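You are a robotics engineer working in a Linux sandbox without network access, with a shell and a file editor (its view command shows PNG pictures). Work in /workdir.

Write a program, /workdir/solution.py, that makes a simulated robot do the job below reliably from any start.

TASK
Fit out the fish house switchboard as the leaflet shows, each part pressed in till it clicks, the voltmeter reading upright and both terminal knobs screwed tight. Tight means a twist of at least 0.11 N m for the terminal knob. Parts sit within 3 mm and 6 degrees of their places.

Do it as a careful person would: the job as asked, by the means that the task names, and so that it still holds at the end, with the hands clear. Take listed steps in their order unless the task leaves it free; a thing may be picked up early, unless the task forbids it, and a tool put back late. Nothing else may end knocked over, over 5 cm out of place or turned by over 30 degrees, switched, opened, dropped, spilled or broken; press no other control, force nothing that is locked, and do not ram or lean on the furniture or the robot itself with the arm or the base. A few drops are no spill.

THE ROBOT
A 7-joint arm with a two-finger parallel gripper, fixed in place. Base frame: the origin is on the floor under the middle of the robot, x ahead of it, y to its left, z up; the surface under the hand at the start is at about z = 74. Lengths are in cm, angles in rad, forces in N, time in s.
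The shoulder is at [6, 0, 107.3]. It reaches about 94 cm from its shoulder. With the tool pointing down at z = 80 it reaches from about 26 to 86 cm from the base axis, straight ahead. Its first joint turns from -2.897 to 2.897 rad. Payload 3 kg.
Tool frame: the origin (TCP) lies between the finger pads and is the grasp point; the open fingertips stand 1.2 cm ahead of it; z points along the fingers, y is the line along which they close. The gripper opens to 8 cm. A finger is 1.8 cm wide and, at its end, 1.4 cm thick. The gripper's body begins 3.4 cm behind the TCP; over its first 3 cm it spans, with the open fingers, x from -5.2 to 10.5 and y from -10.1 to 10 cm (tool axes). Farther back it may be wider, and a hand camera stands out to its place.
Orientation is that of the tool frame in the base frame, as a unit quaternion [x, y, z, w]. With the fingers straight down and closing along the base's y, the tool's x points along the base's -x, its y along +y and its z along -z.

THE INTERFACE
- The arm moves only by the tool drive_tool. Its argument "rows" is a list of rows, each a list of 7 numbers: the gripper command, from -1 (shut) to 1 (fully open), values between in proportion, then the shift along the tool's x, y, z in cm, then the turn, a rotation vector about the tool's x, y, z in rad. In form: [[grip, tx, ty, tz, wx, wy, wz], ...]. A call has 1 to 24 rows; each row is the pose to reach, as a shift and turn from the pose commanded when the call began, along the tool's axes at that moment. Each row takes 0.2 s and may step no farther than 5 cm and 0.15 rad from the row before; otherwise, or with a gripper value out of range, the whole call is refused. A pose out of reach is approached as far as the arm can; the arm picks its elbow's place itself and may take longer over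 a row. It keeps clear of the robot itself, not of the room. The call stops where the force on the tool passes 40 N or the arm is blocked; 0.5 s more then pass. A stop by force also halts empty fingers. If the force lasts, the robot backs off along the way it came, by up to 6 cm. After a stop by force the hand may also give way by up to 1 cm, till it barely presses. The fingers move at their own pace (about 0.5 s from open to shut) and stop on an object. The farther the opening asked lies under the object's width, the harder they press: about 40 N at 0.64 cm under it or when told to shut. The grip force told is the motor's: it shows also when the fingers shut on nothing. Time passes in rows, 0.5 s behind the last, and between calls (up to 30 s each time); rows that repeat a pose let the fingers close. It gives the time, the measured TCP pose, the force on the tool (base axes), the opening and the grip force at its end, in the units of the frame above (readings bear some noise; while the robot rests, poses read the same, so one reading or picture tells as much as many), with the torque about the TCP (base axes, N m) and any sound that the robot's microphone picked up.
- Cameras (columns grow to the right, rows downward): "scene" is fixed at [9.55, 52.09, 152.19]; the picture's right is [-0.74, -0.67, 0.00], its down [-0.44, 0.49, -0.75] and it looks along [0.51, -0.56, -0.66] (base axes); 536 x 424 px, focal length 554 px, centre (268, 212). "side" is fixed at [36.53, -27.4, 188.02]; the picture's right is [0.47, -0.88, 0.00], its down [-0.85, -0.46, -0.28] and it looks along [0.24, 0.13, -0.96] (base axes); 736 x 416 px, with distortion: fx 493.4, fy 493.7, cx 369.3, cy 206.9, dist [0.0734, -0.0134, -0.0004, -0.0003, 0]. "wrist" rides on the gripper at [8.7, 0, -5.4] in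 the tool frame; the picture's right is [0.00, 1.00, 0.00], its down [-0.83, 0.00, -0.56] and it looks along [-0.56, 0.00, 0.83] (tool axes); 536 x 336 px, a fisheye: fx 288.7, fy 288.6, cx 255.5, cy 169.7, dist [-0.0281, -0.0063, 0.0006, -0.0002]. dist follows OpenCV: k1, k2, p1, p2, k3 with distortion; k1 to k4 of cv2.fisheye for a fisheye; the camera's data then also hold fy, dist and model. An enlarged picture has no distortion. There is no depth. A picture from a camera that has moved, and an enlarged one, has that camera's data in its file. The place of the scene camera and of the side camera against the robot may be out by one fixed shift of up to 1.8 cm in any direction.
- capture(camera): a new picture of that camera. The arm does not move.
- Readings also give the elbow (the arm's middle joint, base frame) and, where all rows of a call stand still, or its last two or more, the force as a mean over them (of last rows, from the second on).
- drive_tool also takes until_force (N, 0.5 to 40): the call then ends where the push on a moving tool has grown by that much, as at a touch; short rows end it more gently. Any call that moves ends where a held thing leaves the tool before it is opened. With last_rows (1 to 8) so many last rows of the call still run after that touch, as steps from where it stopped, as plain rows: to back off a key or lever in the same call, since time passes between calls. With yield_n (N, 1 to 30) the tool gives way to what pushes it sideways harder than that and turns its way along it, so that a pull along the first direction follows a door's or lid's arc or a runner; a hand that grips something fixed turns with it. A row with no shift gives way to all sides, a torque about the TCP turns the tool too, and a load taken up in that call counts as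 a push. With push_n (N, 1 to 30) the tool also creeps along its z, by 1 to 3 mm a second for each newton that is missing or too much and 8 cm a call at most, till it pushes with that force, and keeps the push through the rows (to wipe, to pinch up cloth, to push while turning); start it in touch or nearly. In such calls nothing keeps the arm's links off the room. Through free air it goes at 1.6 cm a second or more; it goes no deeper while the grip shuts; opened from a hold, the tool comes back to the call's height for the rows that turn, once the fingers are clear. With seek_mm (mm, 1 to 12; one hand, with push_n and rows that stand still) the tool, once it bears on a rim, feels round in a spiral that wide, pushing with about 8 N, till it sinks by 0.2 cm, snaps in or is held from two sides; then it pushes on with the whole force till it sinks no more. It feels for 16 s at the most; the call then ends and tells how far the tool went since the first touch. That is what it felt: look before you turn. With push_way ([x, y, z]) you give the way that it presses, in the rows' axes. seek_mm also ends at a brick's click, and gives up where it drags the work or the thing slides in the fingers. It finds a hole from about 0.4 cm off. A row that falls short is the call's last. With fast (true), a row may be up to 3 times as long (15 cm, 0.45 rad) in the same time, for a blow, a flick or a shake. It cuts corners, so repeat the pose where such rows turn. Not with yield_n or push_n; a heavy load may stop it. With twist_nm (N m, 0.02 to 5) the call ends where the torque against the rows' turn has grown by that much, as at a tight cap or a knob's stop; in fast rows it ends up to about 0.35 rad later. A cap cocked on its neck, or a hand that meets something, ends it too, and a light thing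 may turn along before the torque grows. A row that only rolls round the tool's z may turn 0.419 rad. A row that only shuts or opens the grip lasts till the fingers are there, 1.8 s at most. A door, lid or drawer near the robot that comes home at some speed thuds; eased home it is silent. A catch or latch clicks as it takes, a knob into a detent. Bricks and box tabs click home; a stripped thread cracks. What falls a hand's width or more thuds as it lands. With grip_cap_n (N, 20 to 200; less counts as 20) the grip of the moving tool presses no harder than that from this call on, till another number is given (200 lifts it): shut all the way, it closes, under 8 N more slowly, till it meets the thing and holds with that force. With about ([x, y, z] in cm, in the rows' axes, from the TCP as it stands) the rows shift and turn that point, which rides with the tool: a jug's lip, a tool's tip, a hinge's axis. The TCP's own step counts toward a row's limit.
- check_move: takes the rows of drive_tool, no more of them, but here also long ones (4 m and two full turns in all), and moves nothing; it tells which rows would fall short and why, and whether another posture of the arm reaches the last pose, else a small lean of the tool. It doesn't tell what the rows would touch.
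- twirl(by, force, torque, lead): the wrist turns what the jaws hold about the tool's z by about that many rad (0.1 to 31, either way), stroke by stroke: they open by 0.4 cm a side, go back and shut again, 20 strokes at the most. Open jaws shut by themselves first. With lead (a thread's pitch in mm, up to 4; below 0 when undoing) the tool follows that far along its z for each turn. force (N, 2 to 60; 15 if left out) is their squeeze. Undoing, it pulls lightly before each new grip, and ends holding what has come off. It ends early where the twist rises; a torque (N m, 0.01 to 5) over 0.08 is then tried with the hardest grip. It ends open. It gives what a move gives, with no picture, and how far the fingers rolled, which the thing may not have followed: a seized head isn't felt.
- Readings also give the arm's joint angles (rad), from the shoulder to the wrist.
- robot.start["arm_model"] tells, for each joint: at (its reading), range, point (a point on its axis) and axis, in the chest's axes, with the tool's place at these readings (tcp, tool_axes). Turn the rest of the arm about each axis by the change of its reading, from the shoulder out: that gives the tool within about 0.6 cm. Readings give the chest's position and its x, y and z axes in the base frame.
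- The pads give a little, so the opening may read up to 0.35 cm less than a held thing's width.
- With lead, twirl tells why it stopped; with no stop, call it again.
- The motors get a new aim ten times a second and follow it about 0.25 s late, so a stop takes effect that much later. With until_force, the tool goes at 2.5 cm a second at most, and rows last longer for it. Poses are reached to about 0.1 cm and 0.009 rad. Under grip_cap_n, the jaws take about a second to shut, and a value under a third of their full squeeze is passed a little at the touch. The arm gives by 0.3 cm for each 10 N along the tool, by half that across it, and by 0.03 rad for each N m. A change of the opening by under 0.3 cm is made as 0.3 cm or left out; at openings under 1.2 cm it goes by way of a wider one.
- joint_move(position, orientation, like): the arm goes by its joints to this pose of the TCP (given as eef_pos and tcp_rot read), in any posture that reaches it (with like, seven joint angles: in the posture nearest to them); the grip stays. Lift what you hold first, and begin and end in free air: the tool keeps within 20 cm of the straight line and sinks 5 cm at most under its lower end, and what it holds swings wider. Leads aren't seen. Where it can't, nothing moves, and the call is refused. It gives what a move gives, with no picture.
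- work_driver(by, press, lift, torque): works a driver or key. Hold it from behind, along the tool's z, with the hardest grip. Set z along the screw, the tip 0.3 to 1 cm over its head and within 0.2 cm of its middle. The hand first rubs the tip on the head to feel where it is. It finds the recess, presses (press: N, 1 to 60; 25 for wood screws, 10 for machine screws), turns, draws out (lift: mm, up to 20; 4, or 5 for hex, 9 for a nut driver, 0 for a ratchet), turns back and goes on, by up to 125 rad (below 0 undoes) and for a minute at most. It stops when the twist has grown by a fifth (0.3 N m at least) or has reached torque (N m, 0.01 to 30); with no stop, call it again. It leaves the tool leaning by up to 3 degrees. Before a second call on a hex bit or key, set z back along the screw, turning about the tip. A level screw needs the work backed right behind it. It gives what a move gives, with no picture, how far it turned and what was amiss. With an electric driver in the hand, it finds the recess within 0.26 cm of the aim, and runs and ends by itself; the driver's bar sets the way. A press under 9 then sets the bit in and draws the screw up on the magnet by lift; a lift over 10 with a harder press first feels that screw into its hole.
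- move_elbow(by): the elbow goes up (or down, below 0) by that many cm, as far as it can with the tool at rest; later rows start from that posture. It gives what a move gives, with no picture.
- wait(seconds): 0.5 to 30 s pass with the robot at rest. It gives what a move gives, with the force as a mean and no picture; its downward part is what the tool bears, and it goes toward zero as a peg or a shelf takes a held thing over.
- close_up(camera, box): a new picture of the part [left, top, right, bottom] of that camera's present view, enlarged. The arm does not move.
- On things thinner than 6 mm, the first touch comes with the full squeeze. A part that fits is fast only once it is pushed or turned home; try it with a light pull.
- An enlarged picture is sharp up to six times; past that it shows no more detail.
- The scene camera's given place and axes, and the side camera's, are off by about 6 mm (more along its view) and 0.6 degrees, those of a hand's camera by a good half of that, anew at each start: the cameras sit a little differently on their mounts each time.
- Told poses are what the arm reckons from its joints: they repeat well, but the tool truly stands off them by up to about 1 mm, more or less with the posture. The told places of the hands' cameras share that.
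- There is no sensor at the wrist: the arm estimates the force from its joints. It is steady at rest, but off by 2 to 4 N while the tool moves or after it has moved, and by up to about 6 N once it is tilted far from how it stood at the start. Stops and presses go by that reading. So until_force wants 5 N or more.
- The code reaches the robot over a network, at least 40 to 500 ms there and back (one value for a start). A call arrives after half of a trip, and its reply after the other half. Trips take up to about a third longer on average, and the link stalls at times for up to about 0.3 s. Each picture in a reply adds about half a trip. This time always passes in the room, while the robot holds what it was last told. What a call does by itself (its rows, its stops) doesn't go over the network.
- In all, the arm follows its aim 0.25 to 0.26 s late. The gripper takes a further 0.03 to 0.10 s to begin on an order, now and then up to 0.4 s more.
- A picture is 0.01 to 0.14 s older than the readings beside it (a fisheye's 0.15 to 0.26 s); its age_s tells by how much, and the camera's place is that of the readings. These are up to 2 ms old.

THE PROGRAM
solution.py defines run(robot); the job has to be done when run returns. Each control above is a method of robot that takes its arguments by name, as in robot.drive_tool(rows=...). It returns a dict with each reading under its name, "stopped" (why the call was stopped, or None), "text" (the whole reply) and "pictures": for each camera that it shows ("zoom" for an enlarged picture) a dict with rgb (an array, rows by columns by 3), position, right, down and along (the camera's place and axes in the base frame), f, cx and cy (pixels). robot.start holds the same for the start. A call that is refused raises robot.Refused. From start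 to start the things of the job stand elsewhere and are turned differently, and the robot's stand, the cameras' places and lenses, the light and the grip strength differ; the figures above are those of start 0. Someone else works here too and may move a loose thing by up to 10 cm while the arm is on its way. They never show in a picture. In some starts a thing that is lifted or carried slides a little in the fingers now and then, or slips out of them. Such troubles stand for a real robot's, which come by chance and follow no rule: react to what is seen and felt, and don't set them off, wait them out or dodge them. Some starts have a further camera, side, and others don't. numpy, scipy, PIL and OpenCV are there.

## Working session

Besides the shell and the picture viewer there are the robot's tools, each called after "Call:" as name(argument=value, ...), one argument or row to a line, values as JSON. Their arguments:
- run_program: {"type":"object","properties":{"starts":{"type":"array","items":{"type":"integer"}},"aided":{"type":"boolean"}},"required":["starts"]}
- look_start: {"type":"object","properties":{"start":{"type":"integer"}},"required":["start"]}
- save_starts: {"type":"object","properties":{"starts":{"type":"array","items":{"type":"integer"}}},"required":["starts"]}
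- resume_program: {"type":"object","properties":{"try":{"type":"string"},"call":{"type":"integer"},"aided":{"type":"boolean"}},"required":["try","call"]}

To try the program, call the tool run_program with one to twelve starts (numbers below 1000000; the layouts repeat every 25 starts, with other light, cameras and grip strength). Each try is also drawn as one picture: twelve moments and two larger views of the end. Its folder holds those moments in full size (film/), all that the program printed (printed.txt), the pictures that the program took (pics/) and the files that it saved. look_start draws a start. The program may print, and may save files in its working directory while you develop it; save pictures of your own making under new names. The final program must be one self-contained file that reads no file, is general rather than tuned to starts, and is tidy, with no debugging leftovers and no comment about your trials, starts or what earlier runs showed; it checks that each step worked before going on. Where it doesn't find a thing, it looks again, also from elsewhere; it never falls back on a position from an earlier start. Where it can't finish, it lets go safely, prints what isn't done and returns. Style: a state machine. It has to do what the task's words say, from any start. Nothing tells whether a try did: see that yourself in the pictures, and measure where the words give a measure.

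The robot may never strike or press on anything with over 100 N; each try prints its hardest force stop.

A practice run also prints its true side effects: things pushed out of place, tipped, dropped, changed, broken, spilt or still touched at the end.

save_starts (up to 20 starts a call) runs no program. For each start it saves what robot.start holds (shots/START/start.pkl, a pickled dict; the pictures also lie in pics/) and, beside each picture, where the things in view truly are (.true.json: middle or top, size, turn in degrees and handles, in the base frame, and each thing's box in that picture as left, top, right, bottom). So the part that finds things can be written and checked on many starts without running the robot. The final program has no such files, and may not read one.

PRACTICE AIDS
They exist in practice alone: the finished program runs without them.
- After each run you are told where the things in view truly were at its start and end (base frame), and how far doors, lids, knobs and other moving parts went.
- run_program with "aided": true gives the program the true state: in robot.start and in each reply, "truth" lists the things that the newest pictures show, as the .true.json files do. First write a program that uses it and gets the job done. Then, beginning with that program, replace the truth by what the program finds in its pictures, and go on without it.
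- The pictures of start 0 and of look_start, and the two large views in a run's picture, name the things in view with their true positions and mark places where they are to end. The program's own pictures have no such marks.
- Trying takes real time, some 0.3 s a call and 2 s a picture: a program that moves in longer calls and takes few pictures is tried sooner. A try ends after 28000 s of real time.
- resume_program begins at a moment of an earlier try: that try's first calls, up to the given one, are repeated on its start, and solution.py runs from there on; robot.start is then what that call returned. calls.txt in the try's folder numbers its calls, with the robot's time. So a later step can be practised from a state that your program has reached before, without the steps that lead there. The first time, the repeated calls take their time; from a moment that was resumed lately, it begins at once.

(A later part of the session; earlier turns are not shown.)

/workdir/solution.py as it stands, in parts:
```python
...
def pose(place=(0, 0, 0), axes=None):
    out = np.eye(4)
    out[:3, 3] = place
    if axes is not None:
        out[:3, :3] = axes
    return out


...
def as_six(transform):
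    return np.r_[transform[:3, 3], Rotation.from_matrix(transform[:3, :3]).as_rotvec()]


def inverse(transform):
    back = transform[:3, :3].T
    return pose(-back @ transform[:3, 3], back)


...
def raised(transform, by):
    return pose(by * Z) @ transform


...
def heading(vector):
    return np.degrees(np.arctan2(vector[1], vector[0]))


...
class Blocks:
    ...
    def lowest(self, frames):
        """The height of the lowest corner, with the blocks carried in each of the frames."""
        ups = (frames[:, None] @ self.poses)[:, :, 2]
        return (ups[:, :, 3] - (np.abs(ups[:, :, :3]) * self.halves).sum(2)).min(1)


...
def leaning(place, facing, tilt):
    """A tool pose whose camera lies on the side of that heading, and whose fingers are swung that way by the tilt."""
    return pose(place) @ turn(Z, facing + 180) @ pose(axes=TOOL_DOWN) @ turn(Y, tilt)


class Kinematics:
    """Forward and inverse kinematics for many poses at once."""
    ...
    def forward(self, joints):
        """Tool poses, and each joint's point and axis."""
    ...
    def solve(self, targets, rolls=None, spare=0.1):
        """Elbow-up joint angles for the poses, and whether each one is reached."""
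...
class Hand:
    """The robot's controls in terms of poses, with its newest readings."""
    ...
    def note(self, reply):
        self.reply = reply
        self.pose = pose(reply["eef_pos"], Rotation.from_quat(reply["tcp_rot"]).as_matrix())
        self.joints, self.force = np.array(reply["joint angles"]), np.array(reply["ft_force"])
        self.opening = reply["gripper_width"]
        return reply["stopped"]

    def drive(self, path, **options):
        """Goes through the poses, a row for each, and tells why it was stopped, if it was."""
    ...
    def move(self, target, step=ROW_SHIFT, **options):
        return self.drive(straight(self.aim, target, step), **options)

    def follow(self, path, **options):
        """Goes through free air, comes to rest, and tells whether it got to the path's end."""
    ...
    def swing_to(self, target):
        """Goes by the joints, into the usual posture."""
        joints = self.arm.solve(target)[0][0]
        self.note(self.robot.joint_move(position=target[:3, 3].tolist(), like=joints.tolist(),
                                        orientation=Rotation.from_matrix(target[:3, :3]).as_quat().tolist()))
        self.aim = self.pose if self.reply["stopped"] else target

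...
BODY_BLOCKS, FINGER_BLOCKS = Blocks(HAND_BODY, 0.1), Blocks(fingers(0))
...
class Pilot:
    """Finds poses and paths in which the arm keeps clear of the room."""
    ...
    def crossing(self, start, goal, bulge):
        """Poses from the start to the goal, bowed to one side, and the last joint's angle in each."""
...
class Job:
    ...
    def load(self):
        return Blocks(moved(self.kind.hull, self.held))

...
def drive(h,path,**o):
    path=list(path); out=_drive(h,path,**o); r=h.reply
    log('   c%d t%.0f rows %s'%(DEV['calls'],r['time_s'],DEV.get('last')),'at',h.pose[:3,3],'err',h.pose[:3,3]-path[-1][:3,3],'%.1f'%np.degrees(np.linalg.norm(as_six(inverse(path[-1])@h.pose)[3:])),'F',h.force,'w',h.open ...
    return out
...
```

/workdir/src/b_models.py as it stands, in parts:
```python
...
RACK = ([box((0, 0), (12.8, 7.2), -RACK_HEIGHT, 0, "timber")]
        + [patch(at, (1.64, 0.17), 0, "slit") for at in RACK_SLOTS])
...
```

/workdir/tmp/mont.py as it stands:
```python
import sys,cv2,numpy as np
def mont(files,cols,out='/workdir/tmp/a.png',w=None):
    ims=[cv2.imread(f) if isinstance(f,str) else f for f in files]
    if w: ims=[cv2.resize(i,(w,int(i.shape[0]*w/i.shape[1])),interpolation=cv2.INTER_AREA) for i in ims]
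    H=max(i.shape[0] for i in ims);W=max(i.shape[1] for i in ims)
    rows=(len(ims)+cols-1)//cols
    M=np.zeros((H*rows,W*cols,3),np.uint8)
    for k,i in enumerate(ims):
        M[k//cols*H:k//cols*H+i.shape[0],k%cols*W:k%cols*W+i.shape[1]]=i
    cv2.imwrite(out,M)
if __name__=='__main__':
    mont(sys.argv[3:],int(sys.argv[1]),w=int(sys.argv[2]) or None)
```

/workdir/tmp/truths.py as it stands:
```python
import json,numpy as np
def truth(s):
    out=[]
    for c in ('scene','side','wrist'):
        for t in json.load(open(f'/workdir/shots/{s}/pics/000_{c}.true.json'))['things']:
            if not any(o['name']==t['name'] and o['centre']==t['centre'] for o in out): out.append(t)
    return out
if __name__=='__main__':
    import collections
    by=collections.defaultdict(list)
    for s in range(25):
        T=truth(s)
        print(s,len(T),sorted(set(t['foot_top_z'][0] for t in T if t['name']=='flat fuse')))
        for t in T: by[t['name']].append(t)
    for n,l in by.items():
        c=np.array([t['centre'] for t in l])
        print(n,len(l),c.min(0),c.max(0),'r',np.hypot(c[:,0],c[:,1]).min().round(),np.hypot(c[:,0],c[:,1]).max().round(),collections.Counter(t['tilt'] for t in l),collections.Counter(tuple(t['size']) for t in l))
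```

```bash
cd /workdir && cat tmp/mk.sh; cat exp/base2.py | head -40; cat > exp/e12.py <<'EOF'

np.set_printoptions(precision=2,suppress=True,linewidth=200)
def run(robot):
    hand=Hand(robot); pilot=Pilot(hand,None)
    def show(tag):
        r=hand.reply
        print(tag,'t%.1f'%r['time_s'],'q',hand.joints,'elb',np.array(r['elbow']),'err',(hand.pose-hand.aim)[:3,3],'%.2f'%np.degrees(np.linalg.norm(as_six(inverse(hand.aim)@hand.pose)[3:])),r['stopped'] or '')
    def go(t,tag):
        path,_=pilot.crossing(hand.aim,t,0); hand.follow(list(path)); show(tag+' %d rows'%len(path))
    def elbow(by):
        hand.note(robot.move_elbow(by=by)); show(' elbow %g'%by); print('   ',hand.reply['text'][:200].replace('\n',' | '))
    def tool(p,f,t): return leaning(p,f+heading(np.subtract(p,hand.arm.shoulder)),t)
    hand.swing_to(tool((62,-15,90),180,0)); show('start')
    for f in (270,180,90,30): go(tool((62,-15,90),f,0),'roll %d'%f)
    hand.drive([hand.aim]*10); show('rest')
    elbow(10); elbow(10)
    hand.drive([hand.aim]*10); show('rest')
    go(tool((66,-35,90),30,0),'move')
    go(tool((66,-35,90),60,52),'tilt')
    elbow(20)
    go(tool((66,-35,84),60,52),'down')
    go(tool((66,-35,90),60,52),'up')
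    hand.swing_to(hand.aim); show('swing')
    go(tool((57,-15,90),300,-38),'rack')
    elbow(20)
    hand.swing_to(hand.aim); show('swing')
    go(tool((57,-15,90),0,52),'out')
    elbow(20)
    hand.swing_to(hand.aim); show('swing')
    go(tool((57,-15,90),180,52),'in')
    elbow(20)
    hand.swing_to(hand.aim); show('swing')
EOF
cat src/*.py exp/e12.py > solution.py; python -c "
import numpy as np
exec(open('solution.py').read())
import pickle
s=pickle.load(open('shots/1/start.pkl','rb'))
k=Kinematics(s)
def tool(p,f,t): return leaning(p,f+heading(np.subtract(p,k.shoulder)),t)
for a in [((62,-15,90),180,0),((62,-15,90),270,0),((62,-15,90),90,0),((62,-15,90),30,0),((66,-35,90),60,52),((66,-35,84),60,52),((57,-15,90),300,-38),((57,-15,90),0,52),((57,-15,90),180,52)]: print(a,k.solve(tool(*a)))
"
```

```text
cat src/*.py exp/base2.py exp/$1.py > solution.py
import pickle
np.set_printoptions(precision=2,suppress=True,linewidth=200)
B0=pose((63.959,-11.956,78.196))@turn(Z,np.degrees(-1.570))
def setup(robot):
    h=Hand(robot); h.lens.seating=nudge(np.array([.424,.016,-.164,-.001,-.001,.001])); return h
def gp(point,x0,tilt=0):
    x0=unit(np.array([x0[0],x0[1],0.])); return pose(point,np.c_[x0,np.cross(-Z,x0),-Z])@turn(Y,tilt)
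def travel(h,T,zs=92):
    if h.pose[2,3]<zs: h.move(raised(h.aim,zs-h.pose[2,3]))
    A=raised(T,max(0,zs-T[2,3])); q,ok=h.arm.solve(A)
    if not ok[0]: print('unreach',A[:3,3])
    if abs(q[0,6]-h.joints[6])<2: h.move(A)
    else: h.note(h.robot.joint_move(position=A[:3,3].tolist(),orientation=Rotation.from_matrix(A[:3,:3]).as_quat().tolist(),like=q[0].tolist())); h.aim=A
    r=h.move(T)
    if r: print('travel stop',r)
def exact(h,T,n=3):
    for i in range(n):
        e=as_six(inverse(h.pose)@T); print('   err',(e[:3]*10).round(2),np.degrees(e[3:]).round(2))
        if np.abs(e[:3]).max()<0.02 and np.abs(e[3:]).max()<0.003: break
        h.drive([T,T])
def say(h,tag,full=False):
    r=h.reply; print(tag,'t',r['time_s'],r['eef_pos'],'F',r['ft_force'],'M',r['ft_torque'],'w',r['gripper_width'],r['finger_force'],'|',r['stopped'],{k:v for k,v in r.items() if k not in('stopped','text','time_s','eef_pos','tcp_rot','ft_force','ft_torque','gripper_width','finger_force','joint angles','elbow','chest position','chest axes','pictures','truth','stops so far',"joints allow a turn about the tool's z of")})
    if full: print(r['text'])
SAVE=[]
def snap(h,name,point=None,half=None):
    v=h.look(point,half); SAVE.append((name,v.raw,v.f,v.centre,v.told,v.opening,h.pose.copy())); return v
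def scene(h,point,half=10,cam='scene'):
    p=h.robot.start['pictures'][cam] if cam in h.robot.start['pictures'] else h.robot.capture(camera=cam)['pictures'][cam]
    d=np.array(point)-p['position']; z=d@p['along']; u=p['cx']+p['f']*(d@p['right'])/z; v=p['cy']+p['f']*(d@p['down'])/z; s=p['f']*half/z
    H,W=p['rgb'].shape[:2]; u=np.clip(u,s,W-s); v=np.clip(v,s,H-s)
    h.robot.close_up(camera=cam,box=[int(u-s),int(v-s),int(u+s),int(v+s)])
def dump(): pickle.dump(SAVE,open('pics.pkl','wb'))
def fit_at(h,kind,rests,p,yaws=range(0,360,10),z=74,half=3,v=None):
    v=v or snap(h,'pre',(*p,z+kind.rests[rests[0]][2,3]*0+1),half); out=[]
    for rest in rests:
        ms=search(v,kind.solids,[pose((0,0,z))@turn(Z,a)@kind.rests[rest] for a in yaws],np.array([*p,z+0.6*apply(kind.rests[rest],kind.points)[:,2].max()]),1,0.05)
        sc=np.array([m.score for m in ms]); pk=[i for i in np.argsort(-sc) if sc[i]>=sc[i-1] and sc[i]>=sc[(i+1)%len(sc)]][:4]
        for i in pk:
            P,f=refine(kind.solids,[v],ms[i].pose,on_a_level(.3,10),.15,middle=kind.middle); out.append((f.support,rest,ms[i].share,P))
    out.sort(key=lambda o:-o[0]); print(kind.name,[(round(float(o[0]),2),o[1],round(float(o[2]),2)) for o in out],apply(out[0][3],kind.middle))
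((62, -15, 90), 180, 0) (array([[-0.26,  0.33, -0.  ,  2.11,  0.  ,  0.71,  0.  ]]), array([ True]))
((62, -15, 90), 270, 0) (array([[-0.26,  0.33, -0.  ,  2.11,  0.  ,  0.71, -1.57]]), array([ True]))
((62, -15, 90), 90, 0) (array([[-0.26,  0.33, -0.  ,  2.11,  0.  ,  0.71,  1.57]]), array([ True]))
((62, -15, 90), 30, 0) (array([[-0.59,  0.35,  0.34,  2.1 , -0.17,  0.71, -3.55]]), array([False]))
((66, -35, 90), 60, 52) (array([[-0.67,  0.6 ,  0.  ,  1.79,  1.29,  0.86,  0.99]]), array([ True]))
((66, -35, 84), 60, 52) (array([[-0.67,  0.72,  0.01,  1.74,  1.36,  0.84,  0.9 ]]), array([ True]))
((57, -15, 90), 300, -38) (array([[-0.45,  0.42,  0.  ,  1.95,  0.52,  1.27, -2.54]]), array([ True]))
((57, -15, 90), 0, 52) (array([[-1.63,  0.56,  1.23,  2.41, -2.  ,  0.43, -1.01]]), array([False]))
((57, -15, 90), 180, 52) (array([[-0.29,  0.76, -0.  ,  1.41,  0.  ,  1.88, -0.  ]]), array([ True]))
```

```bash
cd /workdir && python - <<'EOF'
s=open('exp/e12.py').read()
s=s.replace("(270,180,90,30)","(270,180,90,180,270,350)").replace("go(tool((66,-35,90),30,0),'move')","go(tool((66,-35,90),350,0),'move')").replace("60,52","310,52").replace("(57,-15,90),0,52","(57,-15,90),300,52")
open('exp/e12.py','w').write(s)
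EOF
cat src/*.py exp/e12.py > solution.py
```

```text
(no output)
```

Call:
run_program(
  starts=[1],
)

```text
start 1: the program ran to its end; ended at 64 s after 26 calls; force stops 0; side effects: none; picture: runs/019_start1/film.png
truly, at the start (base frame, cm): flat fuse middle [60.1, -34.9, 74.2], turned 24.0 degrees; flat fuse middle [67.1, -10.4, 74.2], turned -131.0 degrees; flat fuse middle [47.9, -9.9, 74.2], turned -61.0 degrees; flat fuse middle [76.5, -1.5, 74.2], turned 57.0 degrees; flat fuse middle [48.1, 6.5, 74.2], turned -35.0 degrees; flat fuse middle [74.1, -13.4, 74.2], turned -121.0 degrees; fuse cover middle [46.0, -1.8, 75.2], turned 21.0 degrees; cube relay middle [35.5, 27.1, 75.4], turned -123.0 degrees; cube relay middle [48.6, 11.5, 75.4], turned 24.0 degrees; rocker switch middle [73.1, 48.0, 75.2], turned -75.0 degrees; rocker switch middle [73.0, 30.0, 75.2], turned 4.0 degrees; rocker switch middle [48.5, 17.0, 75.2], turned 9.0 degrees; voltmeter middle [80.3, 39.7, 75.8], turned 154.0 degrees; usb charger middle [42.8, 35.1, 75.8], turned 167.0 degrees; power outlet middle [52.5, 32.1, 75.8], turned -92.0 degrees; dome lamp middle [76.7, 10.1, 75.7], turned 99.0 degrees
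truly, at the end (base frame, cm): flat fuse middle [60.1, -34.9, 74.2], turned 24.0 degrees; flat fuse middle [67.1, -10.4, 74.2], turned -131.0 degrees; flat fuse middle [47.9, -9.9, 74.2], turned -61.0 degrees; flat fuse middle [48.1, 6.5, 74.2], turned -35.0 degrees; flat fuse middle [74.1, -13.4, 74.2], turned -121.0 degrees; fuse cover middle [46.0, -1.8, 75.2], turned 21.0 degrees; cube relay middle [35.5, 27.1, 75.4], turned -123.0 degrees; cube relay middle [48.6, 11.5, 75.4], turned 24.0 degrees; rocker switch middle [73.1, 48.0, 75.2], turned -75.0 degrees; rocker switch middle [73.0, 30.0, 75.2], turned 4.0 degrees; rocker switch middle [48.5, 17.0, 75.2], turned 9.0 degrees; voltmeter middle [80.3, 39.7, 75.8], turned 154.0 degrees; usb charger middle [42.8, 35.1, 75.8], turned 167.0 degrees; power outlet middle [52.5, 32.1, 75.8], turned -92.0 degrees; dome lamp middle [76.7, 10.1, 75.7], turned 99.0 degrees; terminal knob middle [67.5, -20.6, 74.9], turned -146.0 degrees
07  0.6  -0.43  1.87 -1.25  0.54 -1.05] elb [ 29.8   -5.01 129.1 ] err [-0.01 -0.02  0.01] 0.33 
 elbow 20 t40.2 q [-0.25  0.57 -0.21  1.86 -1.36  0.63 -1.02] elb [ 28.6   -7.59 129.6 ] err [ 0.   -0.04  0.02] 0.33 
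    time_s: 40.2 | eef_pos: [66.0, -35.04, 90.02] | tcp_rot: [0.689, -0.577, 0.335, 0.282] | ft_force: [-1.7, 1.8, -0.2] | ft_torque: [-0.2, 0.09, 0.14] | gripper_width: 7.99 | finger_force: 0.0 | joint angles: [-0.253
down 2 rows t41.7 q [-0.24  0.7  -0.23  1.81 -1.43  0.6  -0.9 ] elb [ 31.2   -8.1  126.41] err [ 0.02 -0.03 -0.01] 0.33 
up 2 rows t43.1 q [-0.24  0.57 -0.22  1.86 -1.36  0.63 -1.01] elb [ 28.69  -7.51 129.6 ] err [-0.01 -0.02  0.03] 0.17 
swing t44.2 q [-0.39  0.56 -0.05  1.85 -1.43  0.7  -0.99] elb [ 27.9   -9.4  129.67] err [-0.04 -0.03  0.02] 0.24 
rack 15 rows t48.3 q [-1.11  0.54  0.72  1.98  0.19  1.16 -2.32] elb [ 20.4  -16.8  131.31] err [0.02 0.   0.03] 0.22 
 elbow 20 t50.1 q [-0.45  0.42  0.    1.96  0.52  1.26 -2.55] elb [ 24.39  -8.9  132.8 ] err [ 0.   -0.05  0.02] 0.26 
    time_s: 50.1 | eef_pos: [57.0, -15.05, 90.02] | tcp_rot: [0.744, -0.584, -0.254, -0.202] | ft_force: [0.6, -3.2, 1.3] | ft_torque: [0.36, -0.24, -0.08] | gripper_width: 7.99 | finger_force: 0.1 | joint angles: [-0.
swing t51.0 q [-0.45  0.42  0.01  1.96  0.52  1.26 -2.55] elb [ 24.39  -8.9  132.8 ] err [ 0.   -0.05 -0.02] 0.31 
out 15 rows t55.0 q [ 0.23  0.25 -0.35  2.35 -1.38  0.77 -0.74] elb [ 21.4    0.79 136.1 ] err [0.   0.   0.02] 0.26 
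 elbow 20 t56.0 q [ 0.23  0.24 -0.35  2.35 -1.38  0.77 -0.74] elb [ 21.4    0.79 136.1 ] err [0.   0.   0.02] 0.26 
    time_s: 56.0 | eef_pos: [57.0, -15.0, 90.02] | tcp_rot: [0.706, -0.557, 0.343, 0.27] | ft_force: [-2.5, 0.9, -1.8] | ft_torque: [-0.42, -0.1, 0.26] | gripper_width: 7.99 | finger_force: 0.1 | joint angles: [0.232, 
swing t57.4 q [-0.04  0.23 -0.07  2.35 -1.42  0.83 -0.73] elb [ 21.31  -1.19 136.09] err [-0.02  0.04 -0.01] 0.26 
in 18 rows t62.1 q [-0.24  0.76 -0.06  1.42  0.03  1.88 -0.02] elb [ 32.82  -7.1  124.6 ] err [-0.02  0.02  0.03] 0.06 
 elbow 20 t63.0 q [-0.24  0.76 -0.06  1.42  0.03  1.88 -0.02] elb [ 32.82  -7.1  124.6 ] err [-0.03  0.02  0.03] 0.13 
    time_s: 63.0 | eef_pos: [56.97, -14.98, 90.03] | tcp_rot: [0.128, 0.89, 0.063, -0.433] | ft_force: [0.2, 0.6, 0.4] | ft_torque: [0.11, -0.1, -0.07] | gripper_width: 7.99 | finger_force: 0.1 | joint angles: [-0.241,
swing t64.0 q [-0.27  0.76 -0.03  1.41  0.01  1.88 -0.01] elb [ 32.7   -7.49 124.59] err [0.02 0.   0.04] 0.17
```

```bash
cd /workdir && grep -v "time_s" runs/019_start1/printed.txt | head -16
```

```text
start t2.4 q [-0.25  0.33 -0.01  2.1   0.01  0.71 -0.01] elb [ 23.4   -4.53 134.59] err [0.07 0.08 0.05] 0.23 
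roll 270 15 rows t7.2 q [-0.47  0.33  0.21  2.11 -0.1   0.71 -1.5 ] elb [ 22.81  -6.62 134.5 ] err [-0.02  0.06  0.04] 0.17 
roll 180 15 rows t11.2 q [-0.24  0.33 -0.02  2.11  0.01  0.7  -0.02] elb [ 23.4   -4.41 134.6 ] err [-0.01 -0.02  0.02] 0.40 
roll 90 15 rows t15.3 q [-0.    0.34 -0.26  2.11  0.14  0.71  1.48] elb [ 24.02  -2.19 134.51] err [0.04 0.   0.  ] 0.26 
roll 180 15 rows t19.3 q [-0.23  0.33 -0.04  2.11  0.02  0.7  -0.01] elb [ 23.51  -4.3  134.59] err [ 0.04  0.03 -0.01] 0.14 
roll 270 15 rows t23.4 q [-0.44  0.33  0.19  2.11 -0.1   0.71 -1.5 ] elb [ 22.88  -6.42 134.51] err [0.04 0.03 0.02] 0.12 
roll 350 11 rows t26.6 q [-0.69  0.36  0.44  2.1  -0.23  0.72 -2.81] elb [ 22.21  -8.91 134.18] err [0.01 0.   0.01] 0.26 
rest t29.3 q [-0.69  0.36  0.44  2.1  -0.23  0.72 -2.81] elb [ 22.21  -8.91 134.18] err [0.   0.   0.01] 0.26 
 elbow 10 t30.2 q [-0.69  0.36  0.44  2.1  -0.23  0.72 -2.81] elb [ 22.21  -8.91 134.18] err [0.   0.   0.01] 0.26 
 elbow 10 t31.3 q [-0.69  0.36  0.44  2.1  -0.23  0.72 -2.81] elb [ 22.21  -8.91 134.18] err [0.   0.   0.01] 0.26 
rest t34.0 q [-0.69  0.36  0.44  2.1  -0.23  0.72 -2.81] elb [ 22.21  -8.91 134.18] err [0.   0.   0.01] 0.26 
move 5 rows t36.2 q [-0.78  0.66  0.3   1.6  -0.22  0.92 -2.84] elb [ 25.89 -16.18 127.48] err [-0.03 -0.04 -0.03] 0.27 
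tilt 9 rows t39.0 q [-0.07  0.6  -0.43  1.87 -1.25  0.54 -1.05] elb [ 29.8   -5.01 129.1 ] err [-0.01 -0.02  0.01] 0.33 
 elbow 20 t40.2 q [-0.25  0.57 -0.21  1.86 -1.36  0.63 -1.02] elb [ 28.6   -7.59 129.6 ] err [ 0.   -0.04  0.02] 0.33 
down 2 rows t41.7 q [-0.24  0.7  -0.23  1.81 -1.43  0.6  -0.9 ] elb [ 31.2   -8.1  126.41] err [ 0.02 -0.03 -0.01] 0.33 
up 2 rows t43.1 q [-0.24  0.57 -0.22  1.86 -1.36  0.63 -1.01] elb [ 28.69  -7.51 129.6 ] err [-0.01 -0.02  0.03] 0.17 
```

```bash
cd /workdir; ls runs/019_start1 runs/019_start1/film; cat > exp/e13.py <<'EOF'

np.set_printoptions(precision=3,suppress=True,linewidth=200)
def run(robot):
    hand=Hand(robot)
    def show(tag):
        r=hand.reply
        print(tag,'t%.1f'%r['time_s'],'q',list(hand.joints.round(3).tolist()),'want',hand.arm.solve(hand.aim)[0][0],'err',(hand.pose-hand.aim)[:3,3],'%.2f'%np.degrees(np.linalg.norm(as_six(inverse(hand.aim)@hand.pose)[3:])),r['stopped'] or '')
    def tool(p,f,t): return leaning(p,f+heading(np.subtract(p,hand.arm.shoulder)),t)
    A=tool((66,-25,92),310,52); B=tool((45,15,92),80,-20)
    for i in range(7):
        hand.swing_to(A); show('A'); hand.swing_to(B); show('B')
    print(hand.reply['text'])
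EOF
cat src/*.py exp/e13.py > solution.py
```

```text
runs/019_start1:
calls.txt
film
film.png
pics
printed.txt
solution.py

runs/019_start1/film:
00_0s.png
01_7s.png
02_15s.png
03_23s.png
04_29s.png
05_36s.png
06_36s.png
07_42s.png
08_48s.png
09_55s.png
10_62s.png
11_64s.png
```

Call:
run_program(
  starts=[1],
)

```text
start 1: the program ran to its end; ended at 65 s after 14 calls; force stops 0; side effects: none; picture: runs/020_start1/film.png
truly, at the start (base frame, cm): flat fuse middle [60.1, -34.9, 74.2], turned 24.0 degrees; flat fuse middle [67.1, -10.4, 74.2], turned -131.0 degrees; flat fuse middle [47.9, -9.9, 74.2], turned -61.0 degrees; flat fuse middle [76.5, -1.5, 74.2], turned 57.0 degrees; flat fuse middle [48.1, 6.5, 74.2], turned -35.0 degrees; flat fuse middle [74.1, -13.4, 74.2], turned -121.0 degrees; fuse cover middle [46.0, -1.8, 75.2], turned 21.0 degrees; cube relay middle [35.5, 27.1, 75.4], turned -123.0 degrees; cube relay middle [48.6, 11.5, 75.4], turned 24.0 degrees; rocker switch middle [73.1, 48.0, 75.2], turned -75.0 degrees; rocker switch middle [73.0, 30.0, 75.2], turned 4.0 degrees; rocker switch middle [48.5, 17.0, 75.2], turned 9.0 degrees; voltmeter middle [80.3, 39.7, 75.8], turned 154.0 degrees; usb charger middle [42.8, 35.1, 75.8], turned 167.0 degrees; power outlet middle [52.5, 32.1, 75.8], turned -92.0 degrees; dome lamp middle [76.7, 10.1, 75.7], turned 99.0 degrees
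truly, at the end (base frame, cm): flat fuse middle [60.1, -34.9, 74.2], turned 24.0 degrees; flat fuse middle [67.1, -10.4, 74.2], turned -131.0 degrees; flat fuse middle [47.9, -9.9, 74.2], turned -61.0 degrees; flat fuse middle [76.5, -1.5, 74.2], turned 57.0 degrees; flat fuse middle [48.1, 6.5, 74.2], turned -35.0 degrees; flat fuse middle [74.1, -13.4, 74.2], turned -121.0 degrees; fuse cover middle [46.0, -1.8, 75.2], turned 21.0 degrees; cube relay middle [35.5, 27.1, 75.4], turned -123.0 degrees; cube relay middle [48.6, 11.5, 75.4], turned 24.0 degrees; rocker switch middle [73.1, 48.0, 75.2], turned -75.0 degrees; rocker switch middle [73.0, 30.0, 75.2], turned 4.0 degrees; rocker switch middle [48.5, 17.0, 75.2], turned 9.0 degrees; voltmeter middle [80.3, 39.7, 75.8], turned 154.0 degrees; usb charger middle [42.8, 35.1, 75.8], turned 167.0 degrees; power outlet middle [52.5, 32.1, 75.8], turned -92.0 degrees; dome lamp middle [76.7, 10.1, 75.7], turned 99.0 degrees
A t2.8 q [-0.269, 0.415, -0.019, 2.026, -1.478, 0.714, -0.951] want [-0.285  0.416 -0.003  2.026 -1.478  0.716 -0.95 ] err [0.   0.   0.02] 0.39 
B t7.6 q [-0.773, -0.229, 1.258, 2.597, -0.175, 0.726, 1.984] want [-0.784 -0.238  1.272  2.598 -0.165  0.719  1.977] err [-0.05 -0.03 -0.01] 0.31 
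A t12.4 q [-0.284, 0.415, -0.007, 2.026, -1.484, 0.709, -0.949] want [-0.285  0.416 -0.003  2.026 -1.478  0.716 -0.95 ] err [ 0.03 -0.04  0.03] 0.25 
B t17.2 q [-0.759, -0.222, 1.244, 2.597, -0.183, 0.721, 1.99] want [-0.784 -0.238  1.272  2.598 -0.165  0.719  1.977] err [0.02 0.03 0.02] 0.30 
A t22.0 q [-0.304, 0.417, 0.017, 2.026, -1.491, 0.726, -0.946] want [-0.285  0.416 -0.003  2.026 -1.478  0.716 -0.95 ] err [-0.01 -0.01 -0.01] 0.37 
B t26.8 q [-0.775, -0.236, 1.262, 2.601, -0.169, 0.714, 1.981] want [-0.784 -0.238  1.272  2.598 -0.165  0.719  1.977] err [ 0.   -0.03 -0.02] 0.19 
A t31.6 q [-0.286, 0.417, -0.002, 2.026, -1.485, 0.714, -0.944] want [-0.285  0.416 -0.003  2.026 -1.478  0.716 -0.95 ] err [ 0.   -0.02 -0.03] 0.21 
B t36.4 q [-0.77, -0.23, 1.255, 2.597, -0.175, 0.724, 1.981] want [-0.784 -0.238  1.272  2.598 -0.165  0.719  1.977] err [-0.03 -0.02  0.06] 0.27 
A t41.2 q [-0.279, 0.415, -0.01, 2.028, -1.478, 0.71, -0.949] want [-0.285  0.416 -0.003  2.026 -1.478  0.716 -0.95 ] err [-0.01 -0.01  0.  ] 0.21 
B t46.0 q [-0.777, -0.234, 1.265, 2.599, -0.18, 0.719, 1.988] want [-0.784 -0.238  1.272  2.598 -0.165  0.719  1.977] err [ 0.   -0.01  0.  ] 0.26 
A t50.8 q [-0.293, 0.415, 0.005, 2.026, -1.485, 0.719, -0.944] want [-0.285  0.416 -0.003  2.026 -1.478  0.716 -0.95 ] err [0.03 0.   0.02] 0.20 
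B t55.6 q [-0.775, -0.237, 1.262, 2.602, -0.173, 0.714, 1.984] want [-0.784 -0.238  1.272  2.598 -0.165  0.719  1.977] err [ 0.02 -0.04 -0.01] 0.28 
A t60.5 q [-0.293, 0.419, 0.009, 2.023, -1.482, 0.726, -0.948] want [-0.285  0.416 -0.003  2.026 -1.478  0.716 -0.95 ] err [ 0.04 -0.03  0.02] 0.25 
B t65.3 q [-0.77, -0.232, 1.255, 2.601, -0.173, 0.717, 1.981] want [-0.784 -0.238  1.272  2.598 -0.165  0.719  1.977] err [-0.06 -0.01 -0.01] 0.15 
time_s: 65.3
eef_pos: [44.94, 14.99, 91.99]
tcp_rot: [0.626, 0.761, -0.11, 0.133]
ft_force: [-0.8, -0.8, -1.3]
ft_torque: [0.2, -0.13, 0.01]
gripper_width: 7.99
finger_force: 0.0
joint angles: [-0.77, -0.232, 1.255, 2.601, -0.173, 0.717, 1.981]
elbow: [8.01, 8.9, 138.59]
chest position: [-0.01, -0.01, 107.3]
chest axes: [[1.0, 0.0, 0.0001], [0.0, 1.0, 0.0], [-0.0001, 0.0, 1.0]]
```

```bash
cd /workdir && ls runs/020_start1/film; cat runs/020_start1/calls.txt | cut -c1-200 | head -5
```

```text
00_0s.png
01_8s.png
02_8s.png
03_17s.png
04_27s.png
05_36s.png
06_36s.png
07_46s.png
08_56s.png
09_65s.png
10_65s.png
11_65s.png
1 2.8 s joint_move
2 7.6 s joint_move
3 12.4 s joint_move
4 17.2 s joint_move
5 22.0 s joint_move
```

```bash
cd /workdir && cat > exp/e13.py <<'EOF'

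np.set_printoptions(precision=3,suppress=True,linewidth=200)
def run(robot):
    hand=Hand(robot)
    def show(tag):
        r=hand.reply
        print(tag,'t%.1f'%r['time_s'],'q',list(hand.joints.round(3).tolist()),'at',hand.pose[:3,3],r['stopped'] or '')
    def tool(p,f,t): return leaning(p,f+heading(np.subtract(p,hand.arm.shoulder)),t)
    for z in (82,80,78.5,77.5):
        A=tool((50,-25,z),180,45); B=tool((50,-25,z),180,-22)
        hand.swing_to(raised(A,8)); hand.move(A); show('A')
        qa,qb=hand.joints,hand.arm.solve(B)[0][0]
        s=np.linspace(0,1,9)[:,None]; P=hand.arm.forward(qa+s*(qb-qa))[0]
        print(' lowest',FINGER_BLOCKS.lowest(P),'\n body',BODY_BLOCKS.lowest(P))
        try: hand.swing_to(B); show('B'); print(' shares',(hand.joints-qa)/(qb-qa),hand.reply['text'].split('\n')[-1][:300])
        except robot.Refused as e: print('refused',e)
        stopped=hand.reply['stopped']
        hand.move(raised(hand.aim,8))
        if stopped: break
EOF
cat src/*.py exp/e13.py > solution.py; python -c "
exec(open('solution.py').read())
import pickle
s=pickle.load(open('shots/1/start.pkl','rb'))
k=Kinematics(s)
def tool(p,f,t): return leaning(p,f+heading(np.subtract(p,k.shoulder)),t)
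A=tool((50,-25,80),180,45); B=tool((50,-25,80),180,-22)
q,ok=k.solve(np.array([A,B]));print(q,ok)
s=np.linspace(0,1,9)[:,None]; P=k.forward(q[0]+s*(q[1]-q[0]))[0]
print(P[:,:3,3],FINGER_BLOCKS.lowest(P))
"
```

```text
[[-0.517  0.758 -0.     1.673  0.     1.496 -0.   ]
 [-1.376  0.578  0.663  2.333 -1.768  0.22   1.388]] [ True False]
[[ 50.    -25.     80.   ]
 [ 48.091 -29.324  78.233]
 [ 47.165 -32.745  77.051]
 [ 47.188 -35.017  76.394]
 [ 47.949 -35.922  76.234]
 [ 49.085 -35.317  76.558]
 [ 50.133 -33.183  77.341]
 [ 50.592 -29.648  78.523]
 [ 50.    -25.     80.   ]] [78.515 76.489 75.178 74.511 74.446 74.872 75.639 76.904 78.55 ]
```

```bash
cd /workdir && sed -i 's/A=tool((50,-25,z),180,45); B=tool((50,-25,z),180,-22)/A=tool((50,-25,z),180,50); B=tool((50,-25,z),180,-8)/; s/for z in (82,80,78.5,77.5)/for z in (80,78,77,76.3)/' exp/e13.py; cat src/*.py exp/e13.py > solution.py; python -c "
exec(open('solution.py').read())
import pickle
s=pickle.load(open('shots/1/start.pkl','rb'))
k=Kinematics(s)
def tool(p,f,t): return leaning(p,f+heading(np.subtract(p,k.shoulder)),t)
A=tool((50,-25,80),180,50); B=tool((50,-25,80),180,-8)
q,ok=k.solve(np.array([A,B]));print(q,ok)
s=np.linspace(0,1,9)[:,None]; P=k.forward(q[0]+s*(q[1]-q[0]))[0]
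print(P[:,:3,3],FINGER_BLOCKS.lowest(P))
"
```

```text
[[-0.517  0.822 -0.     1.577  0.     1.615 -0.   ]
 [-0.528  0.387  0.008  2.447 -0.015  0.22   0.012]] [ True False]
[[ 50.    -25.     80.   ]
 [ 50.242 -25.194  78.755]
 [ 50.436 -25.347  77.836]
 [ 50.556 -25.443  77.254]
 [ 50.576 -25.465  77.016]
 [ 50.469 -25.398  77.125]
 [ 50.209 -25.227  77.577]
 [ 49.77  -24.938  78.367]
 [ 49.128 -24.517  79.482]] [78.539 77.262 76.332 75.762 75.558 75.721 76.25  77.135 78.207]
```

```bash
cd /workdir && sed -i 's/A=tool((50,-25,z),180,50); B=tool((50,-25,z),180,-8)/A=tool((50,-28,z),180,50); B=tool((52,-25,z),180,0)/; s/for z in (80,78,77,76.3)/for z in (80,78.2,76.8,76.0)/' exp/e13.py; cat src/*.py exp/e13.py > solution.py
```

```text
(no output)
```

Call:
run_program(
  starts=[1],
)

```text
start 1: the program ran to its end; ended at 27 s after 16 calls; force stops 1, the hardest at 61 N; side effects: pp fuse stand was pushed out of place; picture: runs/021_start1/film.png
truly, at the start (base frame, cm): flat fuse middle [60.1, -34.9, 74.2], turned 24.0 degrees; flat fuse middle [67.1, -10.4, 74.2], turned -131.0 degrees; flat fuse middle [47.9, -9.9, 74.2], turned -61.0 degrees; flat fuse middle [76.5, -1.5, 74.2], turned 57.0 degrees; flat fuse middle [48.1, 6.5, 74.2], turned -35.0 degrees; flat fuse middle [74.1, -13.4, 74.2], turned -121.0 degrees; fuse cover middle [46.0, -1.8, 75.2], turned 21.0 degrees; cube relay middle [35.5, 27.1, 75.4], turned -123.0 degrees; cube relay middle [48.6, 11.5, 75.4], turned 24.0 degrees; rocker switch middle [73.1, 48.0, 75.2], turned -75.0 degrees; rocker switch middle [73.0, 30.0, 75.2], turned 4.0 degrees; rocker switch middle [48.5, 17.0, 75.2], turned 9.0 degrees; voltmeter middle [80.3, 39.7, 75.8], turned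 154.0 degrees; usb charger middle [42.8, 35.1, 75.8], turned 167.0 degrees; power outlet middle [52.5, 32.1, 75.8], turned -92.0 degrees; dome lamp middle [76.7, 10.1, 75.7], turned 99.0 degrees
truly, at the end (base frame, cm): flat fuse middle [60.1, -34.9, 74.2], turned 24.0 degrees; flat fuse middle [67.1, -10.4, 74.2], turned -131.0 degrees; flat fuse middle [47.9, -9.9, 74.2], turned -61.0 degrees; flat fuse middle [48.1, 6.5, 74.2], turned -35.0 degrees; flat fuse middle [74.1, -13.4, 74.2], turned -121.0 degrees; fuse cover middle [46.0, -1.8, 75.2], turned 21.0 degrees; cube relay middle [35.5, 27.1, 75.4], turned -123.0 degrees; cube relay middle [48.6, 11.5, 75.4], turned 24.0 degrees; rocker switch middle [73.1, 48.0, 75.2], turned -75.0 degrees; rocker switch middle [73.0, 30.0, 75.2], turned 4.0 degrees; rocker switch middle [48.5, 17.0, 75.2], turned 9.0 degrees; voltmeter middle [80.3, 39.7, 75.8], turned 154.0 degrees; usb charger middle [42.8, 35.1, 75.8], turned 167.0 degrees; power outlet middle [52.5, 32.1, 75.8], turned -92.0 degrees; dome lamp middle [76.7, 10.1, 75.7], turned 99.0 degrees; terminal knob middle [67.5, -20.6, 74.9], turned -146.0 degrees
A t3.3 q [-0.555, 0.869, -0.016, 1.491, 0.009, 1.658, -0.007] at [ 49.98 -28.01  79.98] 
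 lowest [78.495 77.558 76.893 76.507 76.405 76.587 77.052 77.792 78.8  ] 
 body [79.363 79.295 79.478 79.716 79.963 80.452 81.178 82.131 83.3  ]
B t5.8 q [-0.503, 0.428, 0.003, 2.3, 0.0, 0.414, -0.002] at [ 52.01 -25.05  80.06] 
 shares [0.914 1.002 1.188 0.998 1.004 0.998 0.708] chest axes: [[1.0, 0.0, 0.0], [0.0, 1.0, 0.0], [0.0, 0.0, 1.0]]
A t10.4 q [-0.539, 0.904, -0.035, 1.475, 0.026, 1.637, -0.017] at [ 50.04 -28.    78.26] 
 lowest [76.821 75.828 75.117 74.697 74.57  74.74  75.206 75.962 77.   ] 
 body [77.708 77.582 77.716 77.918 78.134 78.606 79.33  80.299 81.5  ]
B t12.9 q [-0.497, 0.476, 0.0, 2.29, -0.005, 0.372, 0.009] at [ 52.06 -25.02  78.2 ] 
 shares [1.026 1.    1.    0.999 1.194 1.002 1.524] chest axes: [[1.0, 0.0, 0.0], [0.0, 1.0, 0.0001], [0.0, -0.0001, 1.0]]
A t17.5 q [-0.538, 0.934, -0.035, 1.464, 0.024, 1.62, -0.016] at [ 49.98 -27.95  76.78] 
 lowest [75.33  74.314 73.588 73.163 73.042 73.229 73.722 74.515 75.6  ] 
 body [76.203 76.055 76.176 76.365 76.591 77.084 77.839 78.848 80.1  ]
B t20.1 q [-0.48, 0.511, -0.016, 2.281, 0.024, 0.347, -0.021] at [ 51.99 -25.    76.82] 
 shares [ 1.453  1.005  0.543  1.001 -0.     1.001 -0.311] chest axes: [[1.0, 0.0, 0.0], [0.0, 1.0, 0.0], [0.0, 0.0, 1.0]]
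A t24.6 q [-0.546, 0.948, -0.024, 1.459, 0.017, 1.607, -0.014] at [ 49.99 -27.99  76.  ] 
 lowest [74.563 73.533 72.798 72.363 72.236 72.419 72.912 73.708 74.8  ] 
 body [75.464 75.299 75.406 75.586 75.801 76.286 77.036 78.045 79.3  ]
B t26.1 q [-0.538, 0.836, -0.024, 1.651, 0.014, 1.353, -0.017] at [ 50.38 -27.79  75.49] the force on the tool passed its limit at 61 N (the readings are from after the stop); the commanded pose is now the measured one
 shares [ 0.167  0.271  0.     0.236  0.177  0.199 -0.213] stopped: the force on the tool passed its limit at 61 N (the readings are from after the stop); the commanded pose is now the measured one
```

```bash
cd /workdir
cp -r src src_v1; cat tmp/plansim.py; cat tmp/lib.py
```

```text
from lib import *
B=pickle.load(open('/workdir/tmp/boards2.pkl','rb'))
class FH:
    def __init__(s,st): s.arm=Kinematics(st); s.aim=leaning((45,0,100),180,10); s.joints=s.arm.solve(s.aim)[0][0]; s.opening=8
def layout(s,rng):
    b=B[s].copy(); room=Room(b,None,b@pose((27,-9,-2.4))); fu=[FUSES[c] for c in FUSE_COLOURS]; ro=list(ROCKERS.values())
    for t in truth(s):
        n=t['name']; k={'flat fuse':lambda:fu.pop(0),'rocker switch':lambda:ro.pop(0),'fuse cover':lambda:COVER,'cube relay':lambda:RELAY,'voltmeter':lambda:VOLTMETER,'usb charger':lambda:CHARGER,'power outlet':lambda:OUTLET,'dome lamp':lambda:LAMP}[n]()
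        r=k.rests[t['tilt']>20]; yaw=t['yaw'] if t['tilt']<20 else t['yaw']+(-90 if n=='flat fuse' else 180)-heading(r[:3,2])
        room.loose.append(Part(k,pose((*t['centre'][:2],74))@turn(Z,yaw)@r))
    for p in room.loose:
        BB=Blocks(moved(BOARD,b)+moved(RACK,room.rack))
        while BB.gaps_to(Blocks(p.kind.hull),p.pose[None])[0]<2.0:
            q=apply(inverse(b),p.middle); q2=q-(27,-9,0)
            if abs(q2[0])<9 and abs(q2[1])<6.5: d=unit(q2*(1/6.4**2,1/3.6**2,0))
            else: d=X*np.sign(q[0]) if abs(q[0])-15>abs(q[1])-9.5 else Y*np.sign(q[1])
            p.pose=pose(0.3*b[:3,:3]@d)@p.pose
    for y in range(16,28):
        room.leaflet=b@pose((-2,y,-4.2)); L=Blocks(moved(LEAFLET+EASEL,room.leaflet))
        if min(L.gaps_to(Blocks(p.kind.hull),p.pose[None])[0] for p in room.loose)>1.5: break
    need=[k for k,_ in STEPS]
    for p in room.loose: need.remove(p.kind)
    for k in need:
        while True:
            P=pose(room.on_bench(rng.uniform(0,42),rng.uniform(-30,20)))@turn(Z,rng.uniform(0,360))@k.rests[k.family in('fuse','relay','rocker') or k is LAMP]
            if room.obstacles().gaps_to(Blocks(k.hull),P[None])[0]>1.5 and np.linalg.norm(P[:2,3]-(6,0))<86: break
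        room.loose.append(Part(k,P))
    return room
def sim(s,room,verbose=False):
    h=FH(pickle.load(open(f'/workdir/shots/{s%25}/start.pkl','rb'))); pi=Pilot(h,room); pl=Planner(pi); log=[]; t0=time.process_time(); tmax=0
    def go(T,world,load=None):
        p=pi.route(T,world,load)
        if p is None: log.append('NOROUTE')
        h.aim=T; h.joints=h.arm.solve(T)[0][0]
    for k,(kind,seat) in enumerate(STEPS):
        seat=room.board@seat; w=''
        for n in range(9):
            t1=time.process_time(); parts=[p for p in room.loose if p.kind is kind]
            plans=[t for t in (pl.plan(p,seat) for p in parts) if t]; c=''
            if plans: t=min(plans,key=lambda t:t.to_follow*20+t.cost)
            else: t=pl.clearing(parts,seat); c='C'
            tmax=max(tmax,time.process_time()-t1)
            if not t: log.append(f'FAIL {kind.name} {[(apply(inverse(room.board),p.middle)[:2].round(),round(np.linalg.norm(p.middle[:2]-(6,0)))) for p in parts]}'); room.loose.remove(parts[0]); break
            tilt=angle_between(t.grasp.tool[:3,2],-Z); w+=c+t.onto[:2]+('%d'%round(tilt) if tilt>1 else '')+('~' if t.grasp.width is None else '')+'.'
            h.opening=t.grasp.opening; go(pi.hover(t.grasp.tool[None])[0],room.obstacles()); h.aim=t.grasp.tool
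            room.loose.remove(t.part); load=Blocks(moved(t.part.kind.hull,t.held)); T=t.goal@inverse(t.held); h.opening=t.grasp.width or t.grasp.opening-1.3
            go(raised(T,t.part.kind.entry+1.5) if t.onto!='bench' else pi.hover(T[None],load)[0],room.obstacles(),load); h.aim=pi.hover(raised(T,3)[None])[0]
            (room.fitted if t.onto=='board' else room.loose).append(Part(t.part.kind,t.goal))
            if t.onto=='board': break
        else: log.append('LOOP')
        log.append(w)
    print(s,'n=%d cpu %.0f max %.1f'%(sum(w.count('.') for w in log if 'FAIL' not in w),time.process_time()-t0,tmax),' '.join(log),flush=True)
if __name__=='__main__':
    for s in map(int,sys.argv[1:]): sim(s,layout(s,np.random.default_rng(s)))
import pickle,sys,glob,time,json
sys.path.insert(0,'/workdir/tmp')
from mont import mont
from truths import truth
for f in sorted(glob.glob('/workdir/src/*.py')): exec(compile(open(f).read(),f,'exec'))
np.set_printoptions(precision=2,suppress=True,linewidth=200)
PAL={'wood':(90,130,170),'red':(0,0,255),'orange':(0,128,255),'yellow':(0,255,255),'green':(0,200,0),'blue':(255,0,0),'dark':(0,0,0),'pale':(255,255,255)}
def toneimg(t): return (t@np.array([PAL[k] for k in TONES])).astype(np.uint8)
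def draw(view,solids,T,im=None,col=(0,255,0),sp=0.1):
    im=view.raw[:,:,::-1].copy() if im is None else im
    P,_,_=outline(solids,apply(inverse(T),view.eye),sp)
    for q in view.project(apply(T,P)):
        if np.abs(q).max()<2000: cv2.circle(im,tuple((q*16).astype(int)),8,col,-1,cv2.LINE_AA,4)
    return im
def mkview(rec,lens):
    name,raw,f,centre,told,opening=rec[:6]
    v=View(dict(rgb=raw,f=f,cx=centre[0]+.5,cy=centre[1]+.5,right=told[:3,0],down=told[:3,1],along=told[:3,2],position=told[:3,3]),lens,opening); v.name=name; return v
def load(path):
    D=pickle.load(open(path,'rb')); L=Lens(D['seating'],D['gains']); D['lens']=L; D['V']=[mkview(r,L) for r in D['views']]; return D
def loadrun(d,name='survey.pkl'):
    D=pickle.load(open(f'{d}/{name}','rb')); L=Lens(D['seating'],D['gains']); D['lens']=L
    files=sorted(glob.glob(f'{d}/pics/*zoom*.png'),key=lambda f:int(f.split('/')[-1].split('_')[0])); assert len(files)==len(D['views']),(len(files),len(D['views']))
    D['V']=[mkview((r[0],cv2.imread(f)[:,:,::-1].copy(),*r[2:]),L) for r,f in zip(D['views'],files)]
    D['room']=Room(D['board'],D['leaflet'],D['rack']); return D
class Rb: Refused=Exception
def state(path):
    class U(pickle.Unpickler):
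        def persistent_load(s,p): return KINDS[p[1]] if p[0]=='kind' else None if p[0]=='robot' else globals()[p[1]]
    return U(open(path,'rb')).load()[0]
def state_at(d,call):
    return state([f for f in sorted(glob.glob(d+'/st_*.pkl')) if int(f.split('st_')[-1][:4])<=call][-1])
def picfiles(d): return sorted(glob.glob(f'{d}/pics/*zoom*.png'),key=lambda f:int(f.split('/')[-1].split('_')[0]))
def runview(d,n):
    V=pickle.load(open(d+'/views.pkl','rb')); r=V[n]; F=picfiles(d)
    return mkview((r[0],cv2.imread(F[n+len(F)-len(V)])[:,:,::-1].copy(),*r[2:6]),Lens(r[6],r[7]))
def sheet(ims,cols=4,w=380,out='/workdir/tmp/a.png'):
    ims=[cv2.resize(i,(w,w*i.shape[0]//i.shape[1]),interpolation=cv2.INTER_AREA) for i in ims]; ims+=[ims[0]*0]*(-len(ims)%cols)
    cv2.imwrite(out,np.vstack([np.hstack(ims[i:i+cols]) for i in range(0,len(ims),cols)]))
def rundir(a): return sorted(glob.glob('/workdir/runs/*'+a))[-1] if '_' in a else sorted(glob.glob('/workdir/runs/*_start'+a))[-1]
```

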